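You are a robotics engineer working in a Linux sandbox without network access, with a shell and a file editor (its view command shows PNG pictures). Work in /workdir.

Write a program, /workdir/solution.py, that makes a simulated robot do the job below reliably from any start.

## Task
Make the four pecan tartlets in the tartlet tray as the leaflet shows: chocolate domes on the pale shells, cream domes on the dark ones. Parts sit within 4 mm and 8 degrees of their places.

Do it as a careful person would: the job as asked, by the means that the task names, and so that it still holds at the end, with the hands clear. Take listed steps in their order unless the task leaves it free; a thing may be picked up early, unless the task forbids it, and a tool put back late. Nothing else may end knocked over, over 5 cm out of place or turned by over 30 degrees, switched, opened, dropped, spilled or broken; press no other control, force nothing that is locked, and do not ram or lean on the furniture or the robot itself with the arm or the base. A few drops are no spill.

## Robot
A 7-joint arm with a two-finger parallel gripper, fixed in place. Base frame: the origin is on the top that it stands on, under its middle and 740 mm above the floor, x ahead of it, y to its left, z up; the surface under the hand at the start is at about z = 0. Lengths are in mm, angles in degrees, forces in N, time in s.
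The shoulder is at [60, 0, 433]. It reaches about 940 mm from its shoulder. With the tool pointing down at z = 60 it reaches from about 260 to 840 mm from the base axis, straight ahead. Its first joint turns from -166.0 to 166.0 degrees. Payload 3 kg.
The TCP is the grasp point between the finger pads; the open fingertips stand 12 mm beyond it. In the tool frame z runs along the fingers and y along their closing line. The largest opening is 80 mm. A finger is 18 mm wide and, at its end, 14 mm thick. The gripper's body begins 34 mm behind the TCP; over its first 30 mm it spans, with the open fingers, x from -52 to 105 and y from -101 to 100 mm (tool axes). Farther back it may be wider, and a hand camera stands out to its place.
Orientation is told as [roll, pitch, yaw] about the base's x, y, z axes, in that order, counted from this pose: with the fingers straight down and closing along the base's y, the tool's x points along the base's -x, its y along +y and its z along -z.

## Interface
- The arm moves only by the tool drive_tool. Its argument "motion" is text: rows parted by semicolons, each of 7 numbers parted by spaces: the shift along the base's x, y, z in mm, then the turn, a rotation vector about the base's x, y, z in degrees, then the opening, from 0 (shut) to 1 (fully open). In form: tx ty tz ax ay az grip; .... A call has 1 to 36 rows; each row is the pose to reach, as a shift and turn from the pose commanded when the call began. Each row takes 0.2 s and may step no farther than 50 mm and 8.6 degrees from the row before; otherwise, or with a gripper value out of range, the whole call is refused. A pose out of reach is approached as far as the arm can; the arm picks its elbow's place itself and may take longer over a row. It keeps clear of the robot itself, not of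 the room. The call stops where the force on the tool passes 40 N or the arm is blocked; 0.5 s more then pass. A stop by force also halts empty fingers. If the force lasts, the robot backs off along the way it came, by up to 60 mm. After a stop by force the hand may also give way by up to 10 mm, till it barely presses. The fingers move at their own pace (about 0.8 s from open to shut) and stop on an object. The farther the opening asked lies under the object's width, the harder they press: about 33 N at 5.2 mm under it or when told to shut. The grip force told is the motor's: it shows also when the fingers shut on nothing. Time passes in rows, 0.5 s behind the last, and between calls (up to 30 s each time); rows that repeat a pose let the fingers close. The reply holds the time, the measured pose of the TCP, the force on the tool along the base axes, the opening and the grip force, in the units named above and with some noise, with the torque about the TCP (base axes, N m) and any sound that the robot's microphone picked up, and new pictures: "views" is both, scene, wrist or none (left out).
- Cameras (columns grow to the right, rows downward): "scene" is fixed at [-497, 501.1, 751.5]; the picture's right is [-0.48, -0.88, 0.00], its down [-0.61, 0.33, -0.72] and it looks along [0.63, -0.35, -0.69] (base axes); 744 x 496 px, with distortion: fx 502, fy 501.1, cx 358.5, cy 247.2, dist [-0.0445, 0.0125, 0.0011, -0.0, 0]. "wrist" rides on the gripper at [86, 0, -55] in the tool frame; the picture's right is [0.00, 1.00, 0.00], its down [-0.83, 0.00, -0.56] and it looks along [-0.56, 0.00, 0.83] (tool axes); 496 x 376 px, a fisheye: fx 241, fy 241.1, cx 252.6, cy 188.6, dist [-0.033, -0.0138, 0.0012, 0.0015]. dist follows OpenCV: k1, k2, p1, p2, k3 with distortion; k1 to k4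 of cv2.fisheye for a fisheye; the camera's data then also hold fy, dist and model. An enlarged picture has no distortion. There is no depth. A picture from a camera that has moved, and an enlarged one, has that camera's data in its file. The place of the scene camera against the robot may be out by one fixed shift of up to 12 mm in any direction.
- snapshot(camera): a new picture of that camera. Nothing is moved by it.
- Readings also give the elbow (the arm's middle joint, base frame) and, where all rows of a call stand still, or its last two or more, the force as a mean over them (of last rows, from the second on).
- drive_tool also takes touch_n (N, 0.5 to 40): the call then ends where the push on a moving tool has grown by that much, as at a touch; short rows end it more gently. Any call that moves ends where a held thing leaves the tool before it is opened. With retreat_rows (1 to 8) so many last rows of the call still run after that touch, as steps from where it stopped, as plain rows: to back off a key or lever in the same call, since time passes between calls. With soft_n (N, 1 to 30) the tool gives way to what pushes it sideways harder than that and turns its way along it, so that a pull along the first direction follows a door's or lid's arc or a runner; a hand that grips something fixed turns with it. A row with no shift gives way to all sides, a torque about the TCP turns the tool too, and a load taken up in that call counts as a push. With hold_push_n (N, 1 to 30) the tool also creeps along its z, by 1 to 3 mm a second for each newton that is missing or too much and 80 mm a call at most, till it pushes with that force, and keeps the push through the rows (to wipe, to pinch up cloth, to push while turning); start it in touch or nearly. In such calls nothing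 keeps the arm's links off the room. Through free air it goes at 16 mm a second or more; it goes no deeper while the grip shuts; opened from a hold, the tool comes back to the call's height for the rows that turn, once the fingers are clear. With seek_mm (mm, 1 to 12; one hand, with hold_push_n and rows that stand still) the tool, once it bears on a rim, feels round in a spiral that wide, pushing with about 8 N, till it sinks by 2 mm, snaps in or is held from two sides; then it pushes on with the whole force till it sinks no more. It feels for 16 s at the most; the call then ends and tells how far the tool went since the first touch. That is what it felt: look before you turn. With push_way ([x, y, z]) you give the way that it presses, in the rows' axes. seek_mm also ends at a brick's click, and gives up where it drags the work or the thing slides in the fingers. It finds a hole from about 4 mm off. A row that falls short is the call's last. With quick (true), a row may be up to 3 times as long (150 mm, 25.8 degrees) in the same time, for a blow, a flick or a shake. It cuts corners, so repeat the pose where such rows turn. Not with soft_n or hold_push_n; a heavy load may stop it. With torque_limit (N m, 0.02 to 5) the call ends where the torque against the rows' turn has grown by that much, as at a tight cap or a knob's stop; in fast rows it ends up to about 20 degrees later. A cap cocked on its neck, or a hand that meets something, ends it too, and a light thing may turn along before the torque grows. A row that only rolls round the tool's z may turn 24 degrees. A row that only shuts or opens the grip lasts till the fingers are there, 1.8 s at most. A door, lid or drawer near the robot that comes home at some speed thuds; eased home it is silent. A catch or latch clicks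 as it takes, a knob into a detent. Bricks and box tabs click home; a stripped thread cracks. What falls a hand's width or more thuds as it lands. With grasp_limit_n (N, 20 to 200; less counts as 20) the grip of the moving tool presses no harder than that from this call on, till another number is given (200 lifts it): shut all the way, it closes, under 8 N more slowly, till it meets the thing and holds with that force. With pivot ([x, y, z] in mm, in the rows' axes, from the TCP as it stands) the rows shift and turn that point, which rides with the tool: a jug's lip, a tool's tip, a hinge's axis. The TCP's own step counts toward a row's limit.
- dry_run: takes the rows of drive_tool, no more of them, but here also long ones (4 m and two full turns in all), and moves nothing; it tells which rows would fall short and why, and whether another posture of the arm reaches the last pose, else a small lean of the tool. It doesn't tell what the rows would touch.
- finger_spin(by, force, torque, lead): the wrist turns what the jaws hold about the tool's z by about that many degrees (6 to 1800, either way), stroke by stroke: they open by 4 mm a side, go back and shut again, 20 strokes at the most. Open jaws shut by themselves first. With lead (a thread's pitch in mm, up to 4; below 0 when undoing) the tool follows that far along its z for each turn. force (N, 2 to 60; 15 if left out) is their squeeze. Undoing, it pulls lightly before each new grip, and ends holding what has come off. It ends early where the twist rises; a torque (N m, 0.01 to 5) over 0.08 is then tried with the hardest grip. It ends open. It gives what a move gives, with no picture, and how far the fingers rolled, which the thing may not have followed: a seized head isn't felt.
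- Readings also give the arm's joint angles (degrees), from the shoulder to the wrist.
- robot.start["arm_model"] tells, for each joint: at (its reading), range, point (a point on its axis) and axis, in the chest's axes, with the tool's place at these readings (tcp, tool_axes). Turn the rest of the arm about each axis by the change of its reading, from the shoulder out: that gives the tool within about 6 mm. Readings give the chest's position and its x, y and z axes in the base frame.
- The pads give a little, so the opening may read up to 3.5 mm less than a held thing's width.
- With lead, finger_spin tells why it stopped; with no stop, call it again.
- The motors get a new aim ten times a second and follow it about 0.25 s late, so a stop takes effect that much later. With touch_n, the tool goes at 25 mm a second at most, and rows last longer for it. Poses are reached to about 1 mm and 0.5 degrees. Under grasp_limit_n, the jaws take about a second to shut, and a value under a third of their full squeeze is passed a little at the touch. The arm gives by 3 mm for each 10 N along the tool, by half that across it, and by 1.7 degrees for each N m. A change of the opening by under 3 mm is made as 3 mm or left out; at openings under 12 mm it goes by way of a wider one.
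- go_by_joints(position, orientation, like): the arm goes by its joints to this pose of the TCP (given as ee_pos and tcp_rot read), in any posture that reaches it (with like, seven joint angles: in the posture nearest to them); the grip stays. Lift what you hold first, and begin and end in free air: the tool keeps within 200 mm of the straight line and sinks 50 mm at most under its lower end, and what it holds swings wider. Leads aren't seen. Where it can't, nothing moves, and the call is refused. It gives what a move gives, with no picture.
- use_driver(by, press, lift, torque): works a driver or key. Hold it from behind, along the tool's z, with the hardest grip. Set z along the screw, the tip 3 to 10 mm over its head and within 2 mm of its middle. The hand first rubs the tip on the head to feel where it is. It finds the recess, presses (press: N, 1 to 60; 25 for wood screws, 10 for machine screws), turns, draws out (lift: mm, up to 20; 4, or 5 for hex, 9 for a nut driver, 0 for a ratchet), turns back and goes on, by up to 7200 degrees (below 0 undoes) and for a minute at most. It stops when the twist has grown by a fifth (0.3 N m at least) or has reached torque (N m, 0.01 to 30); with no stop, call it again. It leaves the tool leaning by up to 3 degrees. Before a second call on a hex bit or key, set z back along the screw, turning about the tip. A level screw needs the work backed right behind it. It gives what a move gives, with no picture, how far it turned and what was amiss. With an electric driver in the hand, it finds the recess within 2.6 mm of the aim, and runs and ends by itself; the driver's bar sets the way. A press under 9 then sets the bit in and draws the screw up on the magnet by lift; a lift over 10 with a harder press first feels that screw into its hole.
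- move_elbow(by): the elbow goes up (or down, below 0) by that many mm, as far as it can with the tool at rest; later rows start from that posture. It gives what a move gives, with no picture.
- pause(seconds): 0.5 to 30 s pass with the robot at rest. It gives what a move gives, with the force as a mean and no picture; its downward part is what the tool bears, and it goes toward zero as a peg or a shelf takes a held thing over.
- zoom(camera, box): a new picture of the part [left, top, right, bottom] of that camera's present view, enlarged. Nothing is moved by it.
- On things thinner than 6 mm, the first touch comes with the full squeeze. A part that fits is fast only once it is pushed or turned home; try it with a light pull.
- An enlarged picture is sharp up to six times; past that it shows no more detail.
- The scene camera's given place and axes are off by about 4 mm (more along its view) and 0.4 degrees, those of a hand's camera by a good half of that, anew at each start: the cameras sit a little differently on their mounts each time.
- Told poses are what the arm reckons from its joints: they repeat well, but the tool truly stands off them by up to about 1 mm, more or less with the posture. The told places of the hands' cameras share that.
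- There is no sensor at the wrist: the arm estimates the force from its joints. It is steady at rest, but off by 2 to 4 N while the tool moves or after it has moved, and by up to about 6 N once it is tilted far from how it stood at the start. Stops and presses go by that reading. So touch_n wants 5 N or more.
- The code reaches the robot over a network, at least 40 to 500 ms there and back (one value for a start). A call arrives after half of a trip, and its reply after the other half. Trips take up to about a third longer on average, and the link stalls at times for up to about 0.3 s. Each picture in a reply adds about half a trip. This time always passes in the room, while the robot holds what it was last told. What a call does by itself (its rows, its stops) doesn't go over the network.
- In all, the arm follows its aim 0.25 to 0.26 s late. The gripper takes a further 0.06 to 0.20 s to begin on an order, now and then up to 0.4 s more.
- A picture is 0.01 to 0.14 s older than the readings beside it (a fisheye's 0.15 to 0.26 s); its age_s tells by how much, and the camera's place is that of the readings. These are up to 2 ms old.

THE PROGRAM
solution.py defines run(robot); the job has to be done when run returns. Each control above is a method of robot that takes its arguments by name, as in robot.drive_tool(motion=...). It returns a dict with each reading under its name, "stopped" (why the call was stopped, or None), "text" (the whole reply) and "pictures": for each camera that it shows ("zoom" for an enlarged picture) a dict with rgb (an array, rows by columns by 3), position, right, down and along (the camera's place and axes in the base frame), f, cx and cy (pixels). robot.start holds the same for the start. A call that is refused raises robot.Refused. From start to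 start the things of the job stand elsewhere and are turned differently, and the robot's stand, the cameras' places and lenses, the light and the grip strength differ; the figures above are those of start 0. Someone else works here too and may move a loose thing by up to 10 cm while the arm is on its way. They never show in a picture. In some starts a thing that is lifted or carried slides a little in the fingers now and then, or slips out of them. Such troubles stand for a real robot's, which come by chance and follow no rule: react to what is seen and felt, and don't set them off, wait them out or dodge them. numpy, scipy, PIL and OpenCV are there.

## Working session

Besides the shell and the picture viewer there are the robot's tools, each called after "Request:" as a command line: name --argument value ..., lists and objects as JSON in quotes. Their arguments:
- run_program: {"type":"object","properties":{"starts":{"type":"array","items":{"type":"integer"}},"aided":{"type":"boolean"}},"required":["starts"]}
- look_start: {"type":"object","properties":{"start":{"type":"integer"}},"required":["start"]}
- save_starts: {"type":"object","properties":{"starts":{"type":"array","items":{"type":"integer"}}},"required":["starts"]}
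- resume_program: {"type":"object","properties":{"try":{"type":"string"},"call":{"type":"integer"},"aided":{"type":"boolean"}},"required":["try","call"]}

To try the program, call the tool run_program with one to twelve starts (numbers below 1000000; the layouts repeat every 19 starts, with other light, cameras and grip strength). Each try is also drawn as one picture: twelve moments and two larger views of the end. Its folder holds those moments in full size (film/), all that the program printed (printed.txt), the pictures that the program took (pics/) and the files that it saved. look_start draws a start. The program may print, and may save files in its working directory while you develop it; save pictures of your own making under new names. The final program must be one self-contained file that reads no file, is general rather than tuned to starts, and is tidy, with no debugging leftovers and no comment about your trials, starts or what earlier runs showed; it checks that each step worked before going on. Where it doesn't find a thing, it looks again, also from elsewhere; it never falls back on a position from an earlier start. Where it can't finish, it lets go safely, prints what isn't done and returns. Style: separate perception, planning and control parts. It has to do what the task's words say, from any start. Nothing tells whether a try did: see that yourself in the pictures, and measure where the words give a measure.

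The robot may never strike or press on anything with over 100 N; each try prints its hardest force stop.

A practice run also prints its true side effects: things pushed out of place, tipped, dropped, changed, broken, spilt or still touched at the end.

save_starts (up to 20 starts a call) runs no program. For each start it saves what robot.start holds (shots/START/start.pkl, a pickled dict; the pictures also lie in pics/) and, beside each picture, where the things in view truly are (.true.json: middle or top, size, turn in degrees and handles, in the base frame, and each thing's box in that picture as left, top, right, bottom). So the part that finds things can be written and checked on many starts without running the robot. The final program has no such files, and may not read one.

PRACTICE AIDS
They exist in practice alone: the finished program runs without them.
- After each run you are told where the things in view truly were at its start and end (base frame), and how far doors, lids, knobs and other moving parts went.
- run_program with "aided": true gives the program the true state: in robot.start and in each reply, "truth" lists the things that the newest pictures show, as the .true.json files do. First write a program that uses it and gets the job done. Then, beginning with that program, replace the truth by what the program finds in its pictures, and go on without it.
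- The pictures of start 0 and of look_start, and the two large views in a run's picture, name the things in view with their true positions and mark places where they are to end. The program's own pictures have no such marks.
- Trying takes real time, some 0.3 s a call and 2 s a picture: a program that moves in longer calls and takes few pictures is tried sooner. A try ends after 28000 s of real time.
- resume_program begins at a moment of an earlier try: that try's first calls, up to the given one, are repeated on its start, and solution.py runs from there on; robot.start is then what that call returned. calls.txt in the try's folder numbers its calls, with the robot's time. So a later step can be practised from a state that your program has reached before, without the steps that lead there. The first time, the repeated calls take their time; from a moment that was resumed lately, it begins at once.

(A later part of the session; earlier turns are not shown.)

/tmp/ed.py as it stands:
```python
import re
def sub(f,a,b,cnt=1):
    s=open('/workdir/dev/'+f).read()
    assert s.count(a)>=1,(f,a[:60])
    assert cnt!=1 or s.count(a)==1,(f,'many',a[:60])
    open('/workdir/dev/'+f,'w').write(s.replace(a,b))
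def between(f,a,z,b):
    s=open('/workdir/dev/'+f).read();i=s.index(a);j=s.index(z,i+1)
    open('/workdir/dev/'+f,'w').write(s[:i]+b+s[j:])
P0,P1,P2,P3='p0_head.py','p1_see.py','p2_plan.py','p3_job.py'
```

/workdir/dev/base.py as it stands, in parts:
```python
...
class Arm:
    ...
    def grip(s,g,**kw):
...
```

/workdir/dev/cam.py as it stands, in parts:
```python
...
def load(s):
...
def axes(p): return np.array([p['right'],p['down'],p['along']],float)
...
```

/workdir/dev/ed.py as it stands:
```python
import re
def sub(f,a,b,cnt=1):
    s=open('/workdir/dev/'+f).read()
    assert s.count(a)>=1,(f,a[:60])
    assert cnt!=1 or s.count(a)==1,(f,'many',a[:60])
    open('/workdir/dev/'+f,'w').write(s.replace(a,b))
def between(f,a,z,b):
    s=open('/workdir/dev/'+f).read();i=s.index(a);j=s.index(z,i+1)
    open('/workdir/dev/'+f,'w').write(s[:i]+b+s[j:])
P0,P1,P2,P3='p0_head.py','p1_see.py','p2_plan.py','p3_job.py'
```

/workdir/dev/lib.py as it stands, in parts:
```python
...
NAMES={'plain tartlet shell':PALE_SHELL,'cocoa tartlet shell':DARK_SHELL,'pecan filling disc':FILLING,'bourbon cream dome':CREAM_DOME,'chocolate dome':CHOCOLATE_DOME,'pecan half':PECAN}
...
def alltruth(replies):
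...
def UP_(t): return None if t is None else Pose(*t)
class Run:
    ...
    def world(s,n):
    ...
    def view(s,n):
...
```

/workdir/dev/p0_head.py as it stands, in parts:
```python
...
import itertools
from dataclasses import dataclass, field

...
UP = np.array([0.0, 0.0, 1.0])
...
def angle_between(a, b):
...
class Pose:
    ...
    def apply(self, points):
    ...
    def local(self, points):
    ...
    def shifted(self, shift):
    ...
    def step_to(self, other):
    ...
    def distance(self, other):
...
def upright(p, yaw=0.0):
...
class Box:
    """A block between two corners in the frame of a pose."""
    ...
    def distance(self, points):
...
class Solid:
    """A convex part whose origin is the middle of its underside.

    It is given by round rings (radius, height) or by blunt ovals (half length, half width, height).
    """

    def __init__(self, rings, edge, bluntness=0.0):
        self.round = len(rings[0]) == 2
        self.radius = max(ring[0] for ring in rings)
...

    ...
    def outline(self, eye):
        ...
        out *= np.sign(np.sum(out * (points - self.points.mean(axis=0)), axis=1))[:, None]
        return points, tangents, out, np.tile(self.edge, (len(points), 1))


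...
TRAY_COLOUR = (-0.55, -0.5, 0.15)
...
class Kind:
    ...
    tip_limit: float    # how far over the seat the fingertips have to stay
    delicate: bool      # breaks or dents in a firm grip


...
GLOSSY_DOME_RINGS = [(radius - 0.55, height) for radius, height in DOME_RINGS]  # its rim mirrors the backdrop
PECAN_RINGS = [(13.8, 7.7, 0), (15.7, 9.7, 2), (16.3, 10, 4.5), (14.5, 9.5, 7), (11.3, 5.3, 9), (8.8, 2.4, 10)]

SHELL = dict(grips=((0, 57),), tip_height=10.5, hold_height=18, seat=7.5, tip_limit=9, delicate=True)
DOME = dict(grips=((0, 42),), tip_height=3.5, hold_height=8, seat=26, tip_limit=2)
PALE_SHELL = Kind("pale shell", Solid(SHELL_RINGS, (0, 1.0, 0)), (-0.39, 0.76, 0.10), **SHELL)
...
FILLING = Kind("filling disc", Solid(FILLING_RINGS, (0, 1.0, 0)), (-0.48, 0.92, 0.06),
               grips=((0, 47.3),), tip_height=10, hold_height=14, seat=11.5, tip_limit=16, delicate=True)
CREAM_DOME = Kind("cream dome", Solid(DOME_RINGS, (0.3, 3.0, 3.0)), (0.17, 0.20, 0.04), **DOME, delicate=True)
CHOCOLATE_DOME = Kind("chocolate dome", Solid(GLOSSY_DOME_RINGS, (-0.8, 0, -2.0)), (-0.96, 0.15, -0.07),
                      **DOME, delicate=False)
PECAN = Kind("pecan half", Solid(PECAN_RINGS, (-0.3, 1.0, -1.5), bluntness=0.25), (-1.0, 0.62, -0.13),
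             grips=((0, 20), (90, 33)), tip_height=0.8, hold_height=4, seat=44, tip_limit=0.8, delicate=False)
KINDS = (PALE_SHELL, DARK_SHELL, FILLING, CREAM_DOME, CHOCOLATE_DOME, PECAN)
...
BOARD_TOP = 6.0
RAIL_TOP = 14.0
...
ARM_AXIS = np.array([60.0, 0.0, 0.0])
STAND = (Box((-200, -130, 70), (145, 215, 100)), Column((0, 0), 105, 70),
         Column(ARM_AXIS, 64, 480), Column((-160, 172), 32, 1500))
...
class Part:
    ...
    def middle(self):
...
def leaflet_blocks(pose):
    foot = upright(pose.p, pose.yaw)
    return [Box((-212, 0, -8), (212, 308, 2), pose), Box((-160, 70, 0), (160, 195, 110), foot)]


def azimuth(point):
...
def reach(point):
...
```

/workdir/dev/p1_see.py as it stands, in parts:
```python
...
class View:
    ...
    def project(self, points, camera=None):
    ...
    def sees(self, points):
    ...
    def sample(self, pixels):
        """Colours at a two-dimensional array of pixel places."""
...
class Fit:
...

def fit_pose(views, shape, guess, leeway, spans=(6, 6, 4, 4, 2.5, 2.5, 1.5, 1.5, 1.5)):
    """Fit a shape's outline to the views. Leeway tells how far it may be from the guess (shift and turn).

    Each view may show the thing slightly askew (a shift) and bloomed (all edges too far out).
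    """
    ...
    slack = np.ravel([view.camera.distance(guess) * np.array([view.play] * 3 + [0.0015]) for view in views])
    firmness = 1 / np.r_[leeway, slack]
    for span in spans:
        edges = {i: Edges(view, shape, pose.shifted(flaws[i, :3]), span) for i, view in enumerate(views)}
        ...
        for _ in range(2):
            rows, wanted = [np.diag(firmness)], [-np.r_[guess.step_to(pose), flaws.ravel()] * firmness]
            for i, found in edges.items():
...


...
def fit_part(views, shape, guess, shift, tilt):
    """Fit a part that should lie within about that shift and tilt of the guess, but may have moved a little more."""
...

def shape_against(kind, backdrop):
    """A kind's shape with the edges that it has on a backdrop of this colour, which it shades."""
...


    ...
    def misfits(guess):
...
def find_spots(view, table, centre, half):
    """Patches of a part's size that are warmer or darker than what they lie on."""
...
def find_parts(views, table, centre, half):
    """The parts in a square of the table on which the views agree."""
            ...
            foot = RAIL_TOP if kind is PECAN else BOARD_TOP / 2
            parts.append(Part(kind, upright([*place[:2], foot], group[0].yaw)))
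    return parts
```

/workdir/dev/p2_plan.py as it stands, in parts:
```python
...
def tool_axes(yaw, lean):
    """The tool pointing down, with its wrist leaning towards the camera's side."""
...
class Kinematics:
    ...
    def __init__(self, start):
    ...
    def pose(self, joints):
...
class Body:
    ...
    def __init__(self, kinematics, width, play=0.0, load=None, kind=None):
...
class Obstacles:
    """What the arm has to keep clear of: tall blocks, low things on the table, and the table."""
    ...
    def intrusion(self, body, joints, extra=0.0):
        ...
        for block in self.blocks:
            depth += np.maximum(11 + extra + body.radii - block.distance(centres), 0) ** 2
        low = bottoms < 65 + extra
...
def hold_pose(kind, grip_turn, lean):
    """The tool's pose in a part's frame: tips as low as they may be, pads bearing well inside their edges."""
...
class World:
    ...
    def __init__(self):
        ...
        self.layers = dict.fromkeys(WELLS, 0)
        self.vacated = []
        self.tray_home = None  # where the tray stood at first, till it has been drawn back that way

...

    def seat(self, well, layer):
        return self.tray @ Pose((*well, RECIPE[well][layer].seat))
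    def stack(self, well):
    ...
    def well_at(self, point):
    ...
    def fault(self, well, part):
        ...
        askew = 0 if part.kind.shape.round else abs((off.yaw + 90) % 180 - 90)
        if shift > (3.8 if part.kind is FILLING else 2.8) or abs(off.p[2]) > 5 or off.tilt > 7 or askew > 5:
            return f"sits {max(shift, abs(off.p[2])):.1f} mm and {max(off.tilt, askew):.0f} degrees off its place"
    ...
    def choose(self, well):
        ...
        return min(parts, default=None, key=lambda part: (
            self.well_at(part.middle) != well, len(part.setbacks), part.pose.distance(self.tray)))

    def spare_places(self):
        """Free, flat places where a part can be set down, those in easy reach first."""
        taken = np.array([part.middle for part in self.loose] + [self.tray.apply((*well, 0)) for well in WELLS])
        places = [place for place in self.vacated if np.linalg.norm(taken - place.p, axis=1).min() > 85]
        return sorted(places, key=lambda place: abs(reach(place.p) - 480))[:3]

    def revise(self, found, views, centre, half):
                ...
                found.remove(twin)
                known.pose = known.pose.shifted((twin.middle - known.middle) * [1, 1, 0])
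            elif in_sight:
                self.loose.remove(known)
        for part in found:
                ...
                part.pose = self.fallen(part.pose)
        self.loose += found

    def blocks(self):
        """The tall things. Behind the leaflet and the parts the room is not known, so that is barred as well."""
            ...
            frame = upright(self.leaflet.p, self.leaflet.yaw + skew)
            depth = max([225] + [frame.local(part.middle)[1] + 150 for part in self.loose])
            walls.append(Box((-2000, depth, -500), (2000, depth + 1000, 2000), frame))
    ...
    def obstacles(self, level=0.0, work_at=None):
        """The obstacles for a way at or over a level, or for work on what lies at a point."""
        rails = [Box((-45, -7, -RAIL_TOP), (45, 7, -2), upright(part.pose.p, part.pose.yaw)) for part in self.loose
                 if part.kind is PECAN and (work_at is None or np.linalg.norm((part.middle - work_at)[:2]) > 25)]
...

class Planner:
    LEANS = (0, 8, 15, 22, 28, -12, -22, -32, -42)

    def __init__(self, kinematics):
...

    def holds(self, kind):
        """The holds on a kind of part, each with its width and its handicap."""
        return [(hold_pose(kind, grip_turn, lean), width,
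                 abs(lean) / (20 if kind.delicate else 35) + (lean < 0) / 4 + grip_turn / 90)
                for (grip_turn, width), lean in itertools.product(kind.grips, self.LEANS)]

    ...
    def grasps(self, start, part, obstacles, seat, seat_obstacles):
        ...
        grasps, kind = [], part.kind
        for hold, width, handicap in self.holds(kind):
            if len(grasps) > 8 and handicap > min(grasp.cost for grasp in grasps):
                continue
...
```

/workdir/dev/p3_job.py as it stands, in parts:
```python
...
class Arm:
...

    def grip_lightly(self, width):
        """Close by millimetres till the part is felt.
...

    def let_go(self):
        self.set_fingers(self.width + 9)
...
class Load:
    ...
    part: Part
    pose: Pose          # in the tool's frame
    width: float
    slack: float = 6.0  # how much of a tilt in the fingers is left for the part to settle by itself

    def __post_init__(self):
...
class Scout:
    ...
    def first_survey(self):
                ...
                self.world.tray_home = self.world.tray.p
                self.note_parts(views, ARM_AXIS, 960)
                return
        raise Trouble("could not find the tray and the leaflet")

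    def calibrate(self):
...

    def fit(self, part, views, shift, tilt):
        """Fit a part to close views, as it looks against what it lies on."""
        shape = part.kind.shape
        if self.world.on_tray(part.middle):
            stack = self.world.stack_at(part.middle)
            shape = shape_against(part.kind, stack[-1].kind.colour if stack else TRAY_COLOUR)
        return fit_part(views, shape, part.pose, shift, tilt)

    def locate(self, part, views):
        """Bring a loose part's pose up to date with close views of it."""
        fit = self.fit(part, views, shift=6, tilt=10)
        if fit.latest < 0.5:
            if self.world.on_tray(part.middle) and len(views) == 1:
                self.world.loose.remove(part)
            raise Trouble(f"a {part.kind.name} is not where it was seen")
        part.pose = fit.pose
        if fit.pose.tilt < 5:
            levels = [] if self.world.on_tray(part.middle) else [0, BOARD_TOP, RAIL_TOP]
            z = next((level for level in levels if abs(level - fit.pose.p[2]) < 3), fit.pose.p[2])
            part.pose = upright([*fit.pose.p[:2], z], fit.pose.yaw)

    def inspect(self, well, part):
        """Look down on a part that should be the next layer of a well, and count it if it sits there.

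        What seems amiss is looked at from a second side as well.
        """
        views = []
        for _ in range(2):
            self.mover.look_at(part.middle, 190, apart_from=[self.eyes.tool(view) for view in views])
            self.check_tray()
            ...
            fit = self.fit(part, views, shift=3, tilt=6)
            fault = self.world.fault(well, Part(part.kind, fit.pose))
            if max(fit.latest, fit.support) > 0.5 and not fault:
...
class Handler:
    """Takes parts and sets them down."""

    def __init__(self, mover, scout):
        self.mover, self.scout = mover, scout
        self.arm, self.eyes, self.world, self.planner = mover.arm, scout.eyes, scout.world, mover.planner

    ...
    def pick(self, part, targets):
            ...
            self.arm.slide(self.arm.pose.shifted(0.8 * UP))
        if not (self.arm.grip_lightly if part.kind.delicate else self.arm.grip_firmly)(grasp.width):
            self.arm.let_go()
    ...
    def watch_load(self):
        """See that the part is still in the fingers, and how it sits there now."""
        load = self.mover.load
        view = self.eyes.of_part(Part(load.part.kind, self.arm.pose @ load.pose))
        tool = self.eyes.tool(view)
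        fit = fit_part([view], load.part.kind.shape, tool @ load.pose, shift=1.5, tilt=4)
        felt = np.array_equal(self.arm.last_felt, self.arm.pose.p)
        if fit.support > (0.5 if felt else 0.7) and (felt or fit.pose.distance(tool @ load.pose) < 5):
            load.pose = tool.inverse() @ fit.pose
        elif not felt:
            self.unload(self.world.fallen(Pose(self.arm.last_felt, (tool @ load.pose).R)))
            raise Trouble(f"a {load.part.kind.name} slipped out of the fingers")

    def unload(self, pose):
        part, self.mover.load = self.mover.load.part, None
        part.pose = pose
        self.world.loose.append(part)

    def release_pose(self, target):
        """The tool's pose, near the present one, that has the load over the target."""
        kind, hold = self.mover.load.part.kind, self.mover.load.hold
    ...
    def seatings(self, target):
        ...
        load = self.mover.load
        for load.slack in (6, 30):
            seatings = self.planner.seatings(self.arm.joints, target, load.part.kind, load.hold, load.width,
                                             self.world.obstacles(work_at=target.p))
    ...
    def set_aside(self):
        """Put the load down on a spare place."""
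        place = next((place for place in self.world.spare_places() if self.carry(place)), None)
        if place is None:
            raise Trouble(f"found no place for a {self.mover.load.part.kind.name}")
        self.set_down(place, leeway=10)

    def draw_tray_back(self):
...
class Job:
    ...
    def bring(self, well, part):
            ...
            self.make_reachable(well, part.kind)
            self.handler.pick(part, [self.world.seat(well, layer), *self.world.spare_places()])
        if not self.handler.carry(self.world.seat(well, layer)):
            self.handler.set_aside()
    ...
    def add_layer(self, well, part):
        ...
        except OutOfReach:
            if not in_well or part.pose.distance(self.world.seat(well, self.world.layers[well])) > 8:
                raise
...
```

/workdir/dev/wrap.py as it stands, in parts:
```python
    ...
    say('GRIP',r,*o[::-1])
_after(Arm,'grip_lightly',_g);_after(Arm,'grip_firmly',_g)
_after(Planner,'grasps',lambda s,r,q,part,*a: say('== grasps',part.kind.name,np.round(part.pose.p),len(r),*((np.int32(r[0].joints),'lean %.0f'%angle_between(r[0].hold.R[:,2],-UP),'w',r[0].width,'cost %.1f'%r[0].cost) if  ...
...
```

View /tmp/a.png

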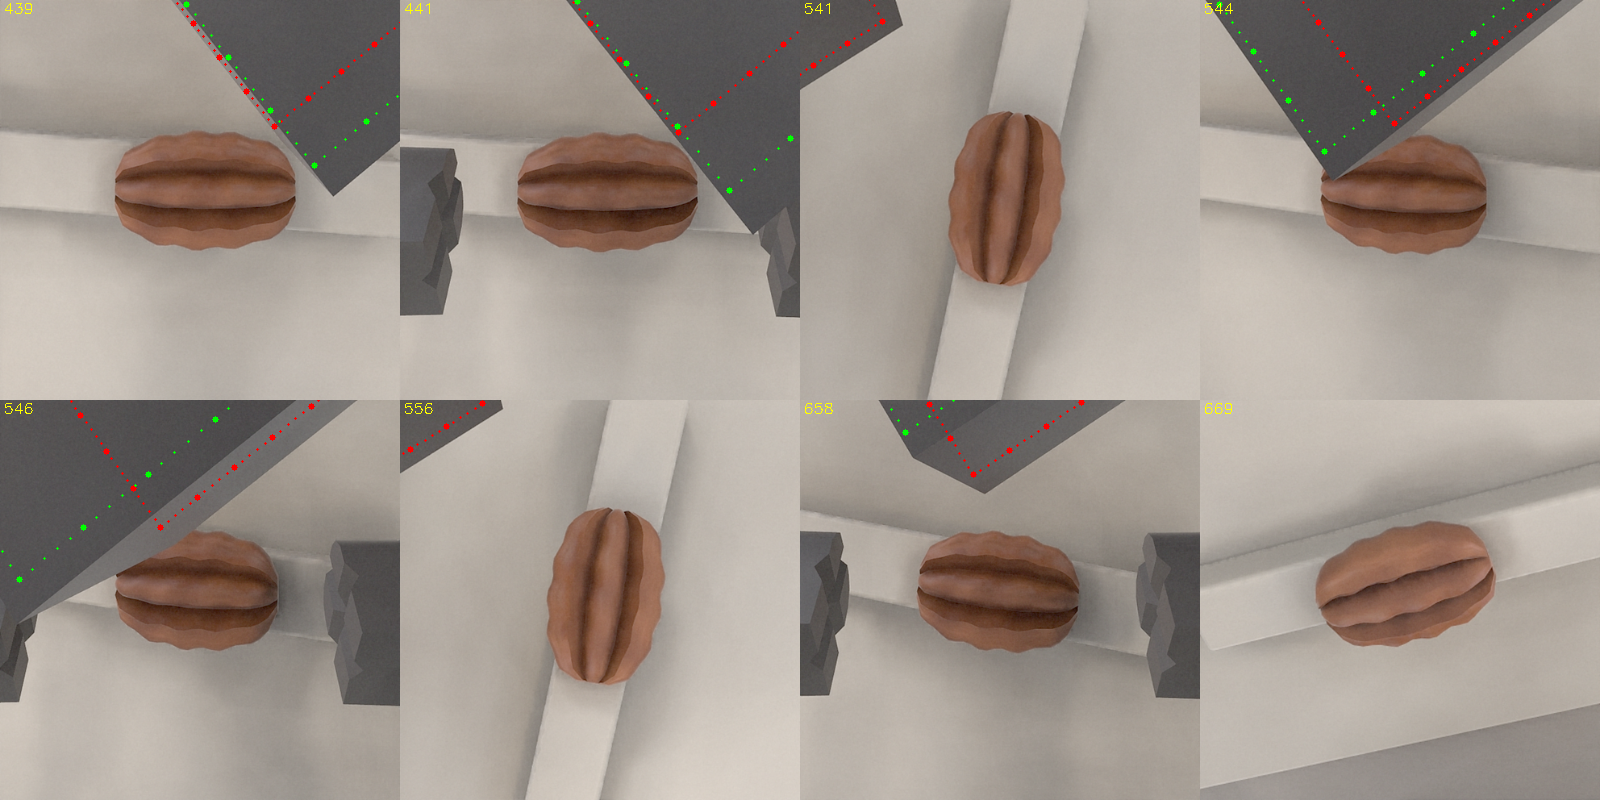

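```bash
cd /workdir/dev; cat > t_ph.py <<'E'
from lib import *
for d in sorted(glob.glob('/workdir/runs/027_*')):
    R=Run(d);ns=[n for n,e in R.V.items() if 'first_survey' in e['stack']]
    n1=[n for n in R.V if n>ns[-1]][0];W=R.world(n1);views=[R.view(n) for n in ns];table=R.V[n1]['table']
    for v in views: v.blocks+=leaflet_blocks(W.leaflet)
    T=alltruth([R.V[n] for n in R.V if n<=n1+30 and R.V[n]['truth']])
    spots=[s for v in views for s in find_spots(v,table,ARM_AXIS,960)]
    real=[];fake=[]
    for p in find_parts(views,table,ARM_AXIS,960):
        g=[s for s in spots if np.linalg.norm((s.place-p.middle)[:2])<22]
        m=np.average([s.misfits for s in g],axis=0,weights=[s.weight for s in g]).min()
        ok=any(NAMES.get(t['name']) is p.kind and np.linalg.norm((t['centre']-p.middle)[:2])<25 for t in T)
        (real if ok else fake).append((p.kind.name[:5],round(m,1),len(g),np.int32(p.middle[:2]).tolist()))
    print(d[-7:],len(real),'worst',[r[:3] for r in sorted(real,key=lambda r:-r[1])[:3]],'choc',[r[1] for r in real if r[0]=='choco'],'\n   fake',fake)
E
python t_ph.py | sed 's/np.float64//g'
```

```text
_start0 16 worst [('choco', (10.8), 4), ('choco', (6.3), 4), ('filli', (5.5), 2)] choc [(6.3), (10.8)] 
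   fake [('choco', (22.8), 1, [143, 187])]
_start2 16 worst [('choco', (5.9), 4), ('choco', (5.4), 5), ('filli', (2.3), 4)] choc [(5.4), (5.9)] 
   fake [('choco', (14.8), 2, [425, 79])]
start20 16 worst [('choco', (7.8), 3), ('choco', (6.9), 3), ('filli', (3.0), 4)] choc [(6.9), (7.8)] 
   fake []
_start3 15 worst [('choco', (8.2), 3), ('choco', (3.2), 5), ('filli', (2.6), 3)] choc [(3.2), (8.2)] 
   fake [('pecan', (0.4), 4, [190, -283]), ('choco', (24.1), 1, [158, 24])]
_start5 16 worst [('choco', (7.9), 3), ('choco', (2.8), 4), ('filli', (1.5), 3)] choc [(7.9), (2.8)] 
   fake []
_start7 15 worst [('choco', (6.3), 3), ('choco', (3.2), 4), ('pale ', (2.1), 3)] choc [(3.2), (6.3)] 
   fake [('pecan', (0.5), 3, [193, -377])]
_start8 15 worst [('choco', (8.6), 5), ('choco', (7.8), 3), ('cream', (3.2), 4)] choc [(8.6), (7.8)] 
   fake [('pecan', (1.1), 4, [200, -273]), ('choco', (13.6), 1, [151, 137])]
_start9 15 worst [('choco', (7.7), 3), ('cream', (4.3), 4), ('choco', (4.1), 5)] choc [(4.1), (7.7)] 
   fake [('pecan', (0.2), 4, [214, -230])]
```

```bash
cd /workdir; awk -F'[][]' '$2>=196 && $2<=250' runs/027_start5/log.txt | cut -c1-170 | grep -v "^\[[0-9]*\] tray" | head -24; grep -B3 -A1 "chocolate dome is not where" runs/027_start{0,8,9}/log.txt | cut -c1-150 | head -20
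```

```text
[200] GRIP True 46.4>46.4/1.6
[202] watch_load 1 sup 1.00/1.00 at [ 18.5 304.9  40.4] tilt 1.3 d 0.6/1.4 err [ 0.5  0.7 -0.1] T 0  F1.2
[202] seatings [204.1 174.3  11.5] 50 [ 47  26   0 158  19  26  -2] cost 1.1
[206] watch_load 1 sup 0.93/0.93 at [196.1 170.9  36.7] tilt 1.8 d 9.2/3.2 F0.0
[206] PRINT a filling disc slipped out of the fingers
[215] locate 1 sup 1.00/1.00 at [241.4 495.3   6.8] tilt 0.6 d 3.9/0.6 err [1.3 0.3 0.3] T 0  
[215] == grasps filling disc [241. 495.   6.] 686 [ 74  39  -5 128 -20   7  67] lean 8 w 47.3 cost 3.0
[218] locate 2 sup 0.97/0.94 at [241.1 495.3   7.1] tilt 0.3 d 1.2/0.3 err [1.2 0.3 0.6] T 0  
[220] locate 3 sup 0.97/0.97 at [241.  495.2   7. ] tilt 0.6 d 1.0/0.6 err [1.1 0.2 0.5] T 0  
[226] GRIP True 46.4>46.6/2.1
[228] watch_load 1 sup 0.98/0.98 at [241.5 495.4  40.6] tilt 0.6 d 0.9/0.5 err [1.5 0.5 1.1] T 0  F1.9
[228] seatings [204.1 174.3  11.5] 26 [  33   33   -2  151 -127   -4  -37] cost 1.7
[234] watch_load 1 sup 0.93/0.93 at [204.1 174.7  42.2] tilt 0.5 d 0.2/0.3 err [-0.9 -1.3  0.7] T 0  F2.2
[245] inspect 1 sup 1.00/1.00 at [203.4 175.6  12.2] tilt 1.5 d 1.6/1.5 err [-0.7  0.8  0.7] T 0  off [-0.9 -0.5  0.7]  filling disc (-45, -34) 
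[249] locate 1 sup 1.00/1.00 at [198.2 619.5   5.7] tilt 12.7 d 3.8/12.7 err [ 0.1 -0.9  1. ] T 13  
[249] == grasps filling disc [198. 619.   6.] 643 [ 75  50   1 102   0  25 -20] lean 15 w 47.3 cost 3.4
runs/027_start0/log.txt-[299] tray sup 0.97 share 0.12 [256.4 146.6   0.1] -51.7
runs/027_start0/log.txt-[307] tray sup 1.00 share 0.27 [256.6 146.7  -0.3] -51.4
runs/027_start0/log.txt-[308] inspect 1 sup 1.00/1.00 at [328.  147.1  12.7] tilt 1.3 d 1.7/1.3 err [0.2 1.2 1.2] T 0  off [-0.7  0.3  1.2]  filling d
runs/027_start0/log.txt:[311] PRINT a chocolate dome is not where it was seen
runs/027_start0/log.txt-[318] locate 1 sup 1.00/1.00 at [448.5 -36.7   6.7] tilt 0.6 d 4.8/0.6 err [-0.6  0.3  0.7] T 0  
--
runs/027_start8/log.txt-[321] tray sup 0.72 share 0.25 [269.7 144.1  -0.1] -87.8
runs/027_start8/log.txt-[330] tray sup 1.00 share 0.34 [269.8 144.    0.4] -87.6
runs/027_start8/log.txt-[331] inspect 1 sup 1.00/1.00 at [327.3 101.3  12.9] tilt 0.7 d 1.8/0.7 err [-0.7  0.2  1.4] T 0  off [ 0.1 -0.3  1.4]  fillin
runs/027_start8/log.txt:[334] PRINT a chocolate dome is not where it was seen
runs/027_start8/log.txt-[343] locate 1 sup 1.00/1.00 at [396.9 -99.8   2.1] tilt 1.8 d 2.1/1.8 err [-0.8  0.3  2.1] T 0  
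--
runs/027_start9/log.txt-[392] locate 1 sup 1.00/1.00 at [ 267.3 -388.6    2.2] tilt 0.3 d 2.6/0.3 err [0.3 0.4 2.2] T 0  
runs/027_start9/log.txt-[392] == grasps chocolate dome [ 267. -389.    0.] 837 [-65  36   2 145   0  -9 -12] lean 8 w 42 cost 1.9
runs/027_start9/log.txt-[395] locate 2 sup 0.50/0.00 at [ 267.3 -388.6    1.8] tilt 0.5 d 1.8/0.5 
runs/027_start9/log.txt:[395] PRINT a chocolate dome is not where it was seen
runs/027_start9/log.txt-[402] locate 1 sup 1.00/1.00 at [ 353.7 -417.5    2.2] tilt 1.5 d 2.2/1.5 err [0.9 0.5 2.2] T 0  
```

```bash
cd /workdir/dev; cp p0_head.py p1_see.py p2_plan.py p3_job.py old/; python - <<'E'
from ed import *
# --- models
sub(P0,'''    def __init__(self, rings, edge, bluntness=0.0):
        self.round = len(rings[0]) == 2''','''    def __init__(self, rings, edge, bluntness=0.0, marks=None):
        self.marks = marks
        self.round = len(rings[0]) == 2''')
sub(P0,'''It is given by round rings (radius, height) or by blunt ovals (half length, half width, height).
''','''It is given by round rings (radius, height) or by blunt ovals (half length, half width, height),
    and may bear marks on its top.
''')
sub(P0,'''        return points, tangents, out, np.tile(self.edge, (len(points), 1))
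''','''        silhouette = points, tangents, out, np.tile(self.edge, (len(points), 1))
        if self.marks and angle_between(-along, UP) < 50:
            return [np.concatenate(pair) for pair in zip(silhouette, self.marks)]
        return silhouette
''')
sub(P0,'''    delicate: bool      # breaks or dents in a firm grip
''','')
sub(P0,', tip_limit=9, delicate=True)',', tip_limit=9)')
sub(P0,', tip_limit=16, delicate=True)',', tip_limit=16)')
sub(P0,'**DOME, delicate=True)','**DOME)')
sub(P0,'''(-0.96, 0.15, -0.07),
                      **DOME, delicate=False)''','(-0.96, 0.15, -0.07), **DOME)')
sub(P0,'''PECAN = Kind("pecan half", Solid(PECAN_RINGS, (-0.3, 1.0, -1.5), bluntness=0.25), (-1.0, 0.62, -0.13),
             grips=((0, 20), (90, 33)), tip_height=0.8, hold_height=4, seat=44, tip_limit=0.8, delicate=False)''',
'''PECAN = Kind("pecan half", Solid(PECAN_RINGS, (-0.3, 1.0, -1.5), 0.25, PECAN_RIDGE), (-1.0, 0.62, -0.13),
             grips=((0, 20.4), (90, 32.8)), tip_height=0.8, hold_height=4, seat=44, tip_limit=0.8)''')
sub(P0,'''(11.3, 5.3, 9), (8.8, 2.4, 10)]
''','''(11.3, 5.3, 9), (8.8, 2.4, 10)]
PECAN_RIDGE = [np.array(column, float) for column in zip(*(
    ((x, 2.3 * side, 7.3), (1, 0, 0), (0, side, 0), (0.6, 0, 0)) for x in range(-11, 12, 2) for side in (-1, 1)))]
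''')
sub(P0,'Box((-200, -130, 70), (145, 215, 100))','Box((-200, -131, 70), (147.5, 216, 100))')
sub(P0,'Box((-212, 0, -8), (212, 308, 2), pose)','Box((-214, -2, -8), (214, 310, 4), pose)')
sub(P2,'np.maximum(11 + extra + body.radii','np.maximum(9 + extra + body.radii')
sub(P0,'''    pose: Pose
    setbacks: list''','''    pose: Pose
    doubtful: bool = False
    face_down: bool = False
    setbacks: list''')
# --- perception
sub(P1,'''def fit_pose(views, shape, guess, leeway, spans=(6, 6, 4, 4, 2.5, 2.5, 1.5, 1.5, 1.5)):
    """Fit a shape's outline to the views. Leeway tells how far it may be from the guess (shift and turn).

''','''def fit_pose(views, shape, guess, leeway, axes=np.eye(3), spans=(6, 6, 4, 4, 2.5, 2.5, 1.5, 1.5, 1.5)):
    """Fit a shape's outline to the views. Leeway tells how far it may be from the guess (shift and turn, in some axes).

''')
sub(P1,'''    firmness = 1 / np.r_[leeway, slack]
''','''    firmness = block_diag(axes.T, axes.T, np.eye(len(slack))) / np.r_[leeway, slack][:, None]
''')
sub(P1,'[np.diag(firmness)], [-np.r_[guess.step_to(pose), flaws.ravel()] * firmness]','[firmness], [-firmness @ np.r_[guess.step_to(pose), flaws.ravel()]]')
sub(P1,'''def shape_against(''','''def fit_load(view, shape, guess, tool):
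    """Fit a part between the pads, which let it slide and pivot only in their own plane."""
    held = fit_pose([view], shape, guess, np.array([1.5, 0.5, 1.5, 0.7, 4, 0.7]), tool.R)
    if held.support < 0.9:
        loose = fit_part([view], shape, guess, shift=1.5, tilt=4)
        if loose.support > max(held.support + 0.15, 0.7):
            return loose
    return held


def lies_face_down(views, pose):
    """Whether a pecan shows its smooth side instead of its grooves; None if no view is from over it."""
    grid = pose.apply(np.stack(np.meshgrid(np.arange(-9, 10), np.arange(-6, 6.1, 0.5), [8.0]), axis=-1)[:, :, 0])
    reliefs = [np.abs(np.diff(view.sample(view.project(grid))[..., 0].mean(axis=1))).sum() for view in views
               if angle_between(view.camera.p - pose.p, pose.R[:, 2]) < 45 and view.sees(grid).all()]
    return max(reliefs) < 0.55 if reliefs else None


def shape_against(''')
sub(P1,'upright([*place[:2], foot], group[0].yaw)))','upright([*place[:2], foot], group[0].yaw), doubtful=misfits.min() > 12))')
# --- world
sub(P2,'''        self.vacated = []
''','''        self.sightings = []    # everywhere that a part has been seen
        self.vacated = []      # flat places from which one was taken
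        self.rail = []
''')
sub(P2,'self.well_at(part.middle) != well, len(part.setbacks), part.pose.distance(self.tray)))','self.well_at(part.middle) != well, len(part.setbacks) + 2 * part.doubtful, part.pose.distance(self.tray)))')
sub(P2,'''                known.pose = known.pose.shifted((twin.middle - known.middle) * [1, 1, 0])
''','''                known.pose = known.pose.shifted((twin.middle - known.middle) * [1, 1, 0])
                known.doubtful = twin.doubtful
''')
sub(P2,'''        self.loose += found
''','''        self.loose += found
        self.sightings += [part.middle for part in found if not part.doubtful]
''')
sub(P2,'frame.local(part.middle)[1] + 150 for part in self.loose])','frame.local(place)[1] + 150 for place in self.sightings])')
between(P2,'''        rails = [Box(''','''

class Planner''','''        rail = [piece for piece in self.rail if work_at is None or piece.distance(work_at) > 12]
        return Obstacles(self.blocks(), self.low_things(work_at) + rail, level)
''')
E
grep -n "rail" p2_plan.py; python - <<'E'
from lib import *
R=Run('027_start5')
for n in (13,202,206,210,249):
    n=min(R.V,key=lambda m:abs(m-n));print(n,[(t['centre'],t.get('tilt')) for t in R.V[n]['truth'] or [] if 'disc' in t['name']])
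print([(k,np.int32(p[0]).tolist()) for k,p in R.V[202]['loose'] if 'disc' in k])
E
```

```text
167:        self.rail = []
275:        rail = [piece for piece in self.rail if work_at is None or piece.distance(work_at) > 12]
276:        return Obstacles(self.blocks(), self.low_things(work_at) + rail, level)
14 [([106.0, 615.0, 12.0], 13), ([240.0, 495.0, 14.0], 0), ([198.0, 622.0, 12.0], 13), ([19.0, 305.0, 8.0], 0)]
202 [([106.0, 615.0, 12.0], 13), ([240.0, 495.0, 14.0], 0), ([198.0, 622.0, 12.0], 13), ([18.0, 304.0, 48.0], 0)]
206 [([106.0, 615.0, 12.0], 13), ([240.0, 495.0, 14.0], 0), ([198.0, 622.0, 12.0], 13), ([25.0, 302.0, 8.0], 0)]
211 [([106.0, 615.0, 12.0], 13), ([240.0, 495.0, 14.0], 0), ([198.0, 622.0, 12.0], 13), ([25.0, 302.0, 8.0], 0)]
249 [([106.0, 615.0, 12.0], 13), ([204.0, 175.0, 19.0], 0), ([198.0, 622.0, 12.0], 13), ([25.0, 302.0, 8.0], 0)]
[('filling disc', [240, 494, 3]), ('filling disc', [197, 620, 3]), ('filling disc', [102, 614, 3])]
```

```bash
cd /workdir/dev; python - <<'E'
from ed import *
sub(P2,'''        rail = [piece for piece in self.rail if work_at is None or piece.distance(work_at) > 12]
''','''        over_rail = work_at is not None and work_at[2] > RAIL_TOP + 3
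        rail = [piece for piece in self.rail if not over_rail or piece.distance(work_at) > 12]
''')
sub(P2,'''    def seat(self, well, layer):''','''    def note_rail(self):
        """The pecans lie in a row on a rail."""
        for a, b in itertools.combinations([part.pose.p for part in self.loose if part.kind is PECAN], 2):
            if np.linalg.norm(b - a) < 90:
                yaw = np.degrees(np.arctan2(b[1] - a[1], b[0] - a[0]))
                self.rail.append(Box((-70, -7, -RAIL_TOP), (70, 7, -2), upright((a + b) / 2, yaw)))

    def seat(self, well, layer):''')
sub(P2,'''        if shift > (3.8 if''','''        if part.face_down:
            return "lies face down"
        if shift > (3.8 if''')
sub(P2,'''    def spare_places(self):
        """Free, flat places where a part can be set down, those in easy reach first."""''','''    def spare_places(self, kind):
        """Free, flat places where a part can be set down, those in easy reach first."""''')
sub(P2,'''        return sorted(places, key=lambda place: abs(reach(place.p) - 480))[:3]
''','''        return [upright(place.p, azimuth(place.p) + yaw) for place in sorted(places, key=lambda p: abs(reach(p.p) - 480))[:3]
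                for yaw in ((0,) if kind.shape.round else (0, 90))]
''')
sub(P2,'''    def holds(self, kind):
        """The holds on a kind of part, each with its width and its handicap."""
        return [(hold_pose(kind, grip_turn, lean), width,
                 abs(lean) / (20 if kind.delicate else 35) + (lean < 0) / 4 + grip_turn / 90)
''','''    def holds(self, kind, best_lean=0):
        """The holds on a kind of part, each with its width and its handicap."""
        return [(hold_pose(kind, grip_turn, lean), width, abs(lean - best_lean) / 22 + (lean < 0) / 4 + grip_turn / 90)
''')
sub(P2,'''        for hold, width, handicap in self.holds(kind):
''','''        for hold, width, handicap in self.holds(kind, max(self.LEANS) if part.face_down else 0):
''')
# --- control
between(P3,'    def grip_lightly(','    def let_go(','''    def grip(self, width):
        """Close by millimetres till the part is felt, for all the parts break or dent in a firm grip.

        Jaws that stall short of their order may squeeze with all their force, so each order lies as far
        over a resting place as it can.
        """
        for limit in width - 0.6 - np.arange(5):
            place = self.resting_place(width + 5)
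            self.set_fingers(place - np.ceil(place - limit) + 0.39)
            if self.squeeze > self.LIGHT_HOLD:
                return True
        return False

''')
sub(P3,'(self.arm.grip_lightly if part.kind.delicate else self.arm.grip_firmly)(grasp.width)','self.arm.grip(grasp.width)')
sub(P3,'''                self.note_parts(views, ARM_AXIS, 960)
                return
''','''                self.note_parts(views, ARM_AXIS, 960)
                self.world.note_rail()
                return
''')
between(P3,'    def fit(self, part, views','    def inspect(','''    def fit(self, part, views, shift, tilt):
        """Fit a part to close views, as it looks against what it lies on; level, if that does as well."""
        shape = part.kind.shape
        if self.world.on_tray(part.middle):
            stack = self.world.stack_at(part.middle)
            shape = shape_against(part.kind, stack[-1].kind.colour if stack else TRAY_COLOUR)
        fit = fit_part(views, shape, part.pose, shift, tilt)
        if fit.pose.tilt > 4:
            level = fit_part(views, shape, upright(fit.pose.p, fit.pose.yaw), shift, tilt=0.5)
            fit = level if level.support > fit.support - 0.04 else fit
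        if part.kind is PECAN and fit.latest > 0.5:
            face_down = lies_face_down(views, fit.pose)
            part.face_down = part.face_down if face_down is None else face_down
        return fit

    def locate(self, part, views):
        """Bring a loose part's pose up to date with close views of it."""
        fit = self.fit(part, views, shift=6, tilt=10)
        if fit.latest < 0.5:
            if self.world.on_tray(part.middle) and len(views) == 1:
                self.world.loose.remove(part)
            raise Trouble(f"a {part.kind.name} is not where it was seen")
        part.pose = fit.pose
        if fit.pose.tilt < 4:
            levels = [] if self.world.on_tray(part.middle) else [0, BOARD_TOP, RAIL_TOP]
            z = next((level for level in levels if abs(level - fit.pose.p[2]) < 3), fit.pose.p[2])
            part.pose = upright([*fit.pose.p[:2], z], fit.pose.yaw)

''')
sub(P3,'self.world.fault(well, Part(part.kind, fit.pose))','self.world.fault(well, replace(part, pose=fit.pose))')
sub(P0,'import dataclass, field','import dataclass, field, replace')
sub(P3,'fit = fit_part([view], load.part.kind.shape, tool @ load.pose, shift=1.5, tilt=4)','fit = fit_load(view, load.part.kind.shape, tool @ load.pose, tool)')
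sub(P3,'''    slack: float = 6.0  # how much of a tilt in the fingers is left for the part to settle by itself
''','''    slack: float = 0.0  # how much of a tilt in the fingers is left for the part to settle by itself
''')
sub(P3,'''        for load.slack in (6, 30):
''','''        for slack in (180,) if load.part.face_down else (6, 30):
            load.slack = slack
''')
sub(P3,'''        place = next((place for place in self.world.spare_places() if self.carry(place)), None)
        if place is None:
            raise Trouble(f"found no place for a {self.mover.load.part.kind.name}")
        self.set_down(place, leeway=10)
''','''        load = self.mover.load
        places, upright_in_hand = self.world.spare_places(load.part.kind), load.up
        if load.part.face_down:
            load.up = tool_axes(0, self.TIPPING_LEAN).T @ UP
            if self.set_down_on_one([place.shifted(height * UP) for height in (14, 22, 30, 38) for place in places]):
                load.part.pose, load.part.face_down = self.world.fallen(load.part.pose), False
                self.scout.search_near(load.part.middle)
                return
            load.up = upright_in_hand
        if not self.set_down_on_one(places):
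            raise Trouble(f"found no place for a {load.part.kind.name}")

    def set_down_on_one(self, places):
        place = next((place for place in places if self.carry(place)), None)
        if place:
            self.set_down(place, leeway=10)
        return place is not None
''')
sub(P3,'"""Put the load down on a spare place."""','"""Put the load down on a spare place; one that is face down is turned past its edge, so that it topples."""')
sub(P3,'''    """Takes parts and sets them down."""

''','''    """Takes parts and sets them down."""

    TIPPING_LEAN = -80

''')
sub(P3,'*self.world.spare_places()])','*self.world.spare_places(part.kind)])')
sub(P3,'        if not self.handler.carry(self.world.seat(well, layer)):','        if part.face_down or not self.handler.carry(self.world.seat(well, layer)):')
sub(P3,'if not in_well or part.pose.distance','if not in_well or part.face_down or part.pose.distance')
s=open('wrap.py').read()
s=s.replace("_after(Arm,'grip_lightly',_g);_after(Arm,'grip_firmly',_g)","_after(Arm,'grip',_g)")
open('wrap.py','w').write(s)
E
cat > t_fit.py <<'E'
"""re-run the fits of old runs with the present code"""
from lib import *
K={k.name:k for k in KINDS};out={}
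for d in sorted(glob.glob('/workdir/runs/%s*'%sys.argv[1])):
    R=Run(d)
    for f in R.fits:
        kind=K[f['kind'][0]];t=f['truth']
        if not t or (kind is not PECAN and f['who']=='locate' and len(f['views'])>1 and not t.get('tilt')): continue
        if kind is not PECAN and f['who']=='inspect': continue
        views=[R.view(n) for n in f['views']];g=UP_(f['guess']);old=UP_(f['pose']);v=views[-1]
        if f['who']=='watch_load': new=fit_load(v,kind.shape,g,v.tool);fd=False
        else:
            S=Scout(None,None,R.world(v.n));p=Part(kind,g)
            if f['who']=='inspect':
                for x in views: x.play/=5
            new=S.fit(p,views,*(f['args'][0] or f['args'][1].values()));fd=p.face_down
        def err(p): return [np.linalg.norm((p.apply(kind.shape.height/2*UP)-t['centre'])[:2]),p.apply(kind.shape.height/2*UP)[2]-t['centre'][2],0 if kind.shape.round else (p.yaw-t['yaw']+90)%180-90,p.tilt-(t.get('tilt') or 0)]
        a,b=err(old),err(new.pose);out.setdefault((kind is PECAN,f['who']),[]).append((a,b))
        if fd or abs(b[2])>3 or abs(b[3])>6 or b[0]>2.8 or new.latest<0.7: print(d[-7:],v.n,f['who'],kind.name[:5],len(views),'old',np.array(a),'%.2f'%f['latest'],'new',np.array(b),'%.2f'%new.latest,'T',t.get('tilt'),'FACE DOWN'*fd)
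for k,x in out.items(): print(k,len(x),'rms old',np.sqrt((np.array(x)[:,0]**2).mean(0)),'new',np.sqrt((np.array(x)[:,1]**2).mean(0)))
E
time python t_fit.py 027
```

```text
_start0 575 watch_load pecan 1 old [ 1.   2.2  6.6 -5.5] 0.95 new [ 0.8  2.2  6.6 -5.9] 0.90 T 11 
_start2 509 watch_load pecan 1 old [0.4 1.1 0.  3.5] 0.84 new [0.5 0.9 4.4 4. ] 0.83 T 1 
start20 306 locate cream 1 old [ 0.3  2.   0.  -6.2] 1.00 new [ 0.3  2.   0.  -6.2] 1.00 T 10 
start20 371 locate choco 1 old [ 0.7  1.8  0.  -9. ] 0.98 new [ 0.7  1.8  0.  -9. ] 0.98 T 10 
start20 402 locate cream 1 old [ 0.4  1.6  0.  -7.7] 1.00 new [  0.4   1.9   0.  -12. ] 1.00 T 12 Traceback (most recent call last):
  File "/workdir/dev/t_fit.py", line 19, in <module>
    if fd or abs(b[2])>3 or abs(b[3])>6 or b[0]>2.8 or new.latest<0.7: print(d[-7:],v.n,f['who'],kind.name[:5],len(views),'old',np.array(a),'%.2f'%f['latest'],'new',np.array(b),'%.2f'%new.latest,'T',t.get('tilt'),'FACE DOWN'*fd)
                                                                                                                                                                                                                     ~~~~~~~~~~~^~~
TypeError: can't multiply sequence by non-int of type 'numpy.bool'

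real	0m18.955s
user	0m21.218s
sys	0m0.282s
```

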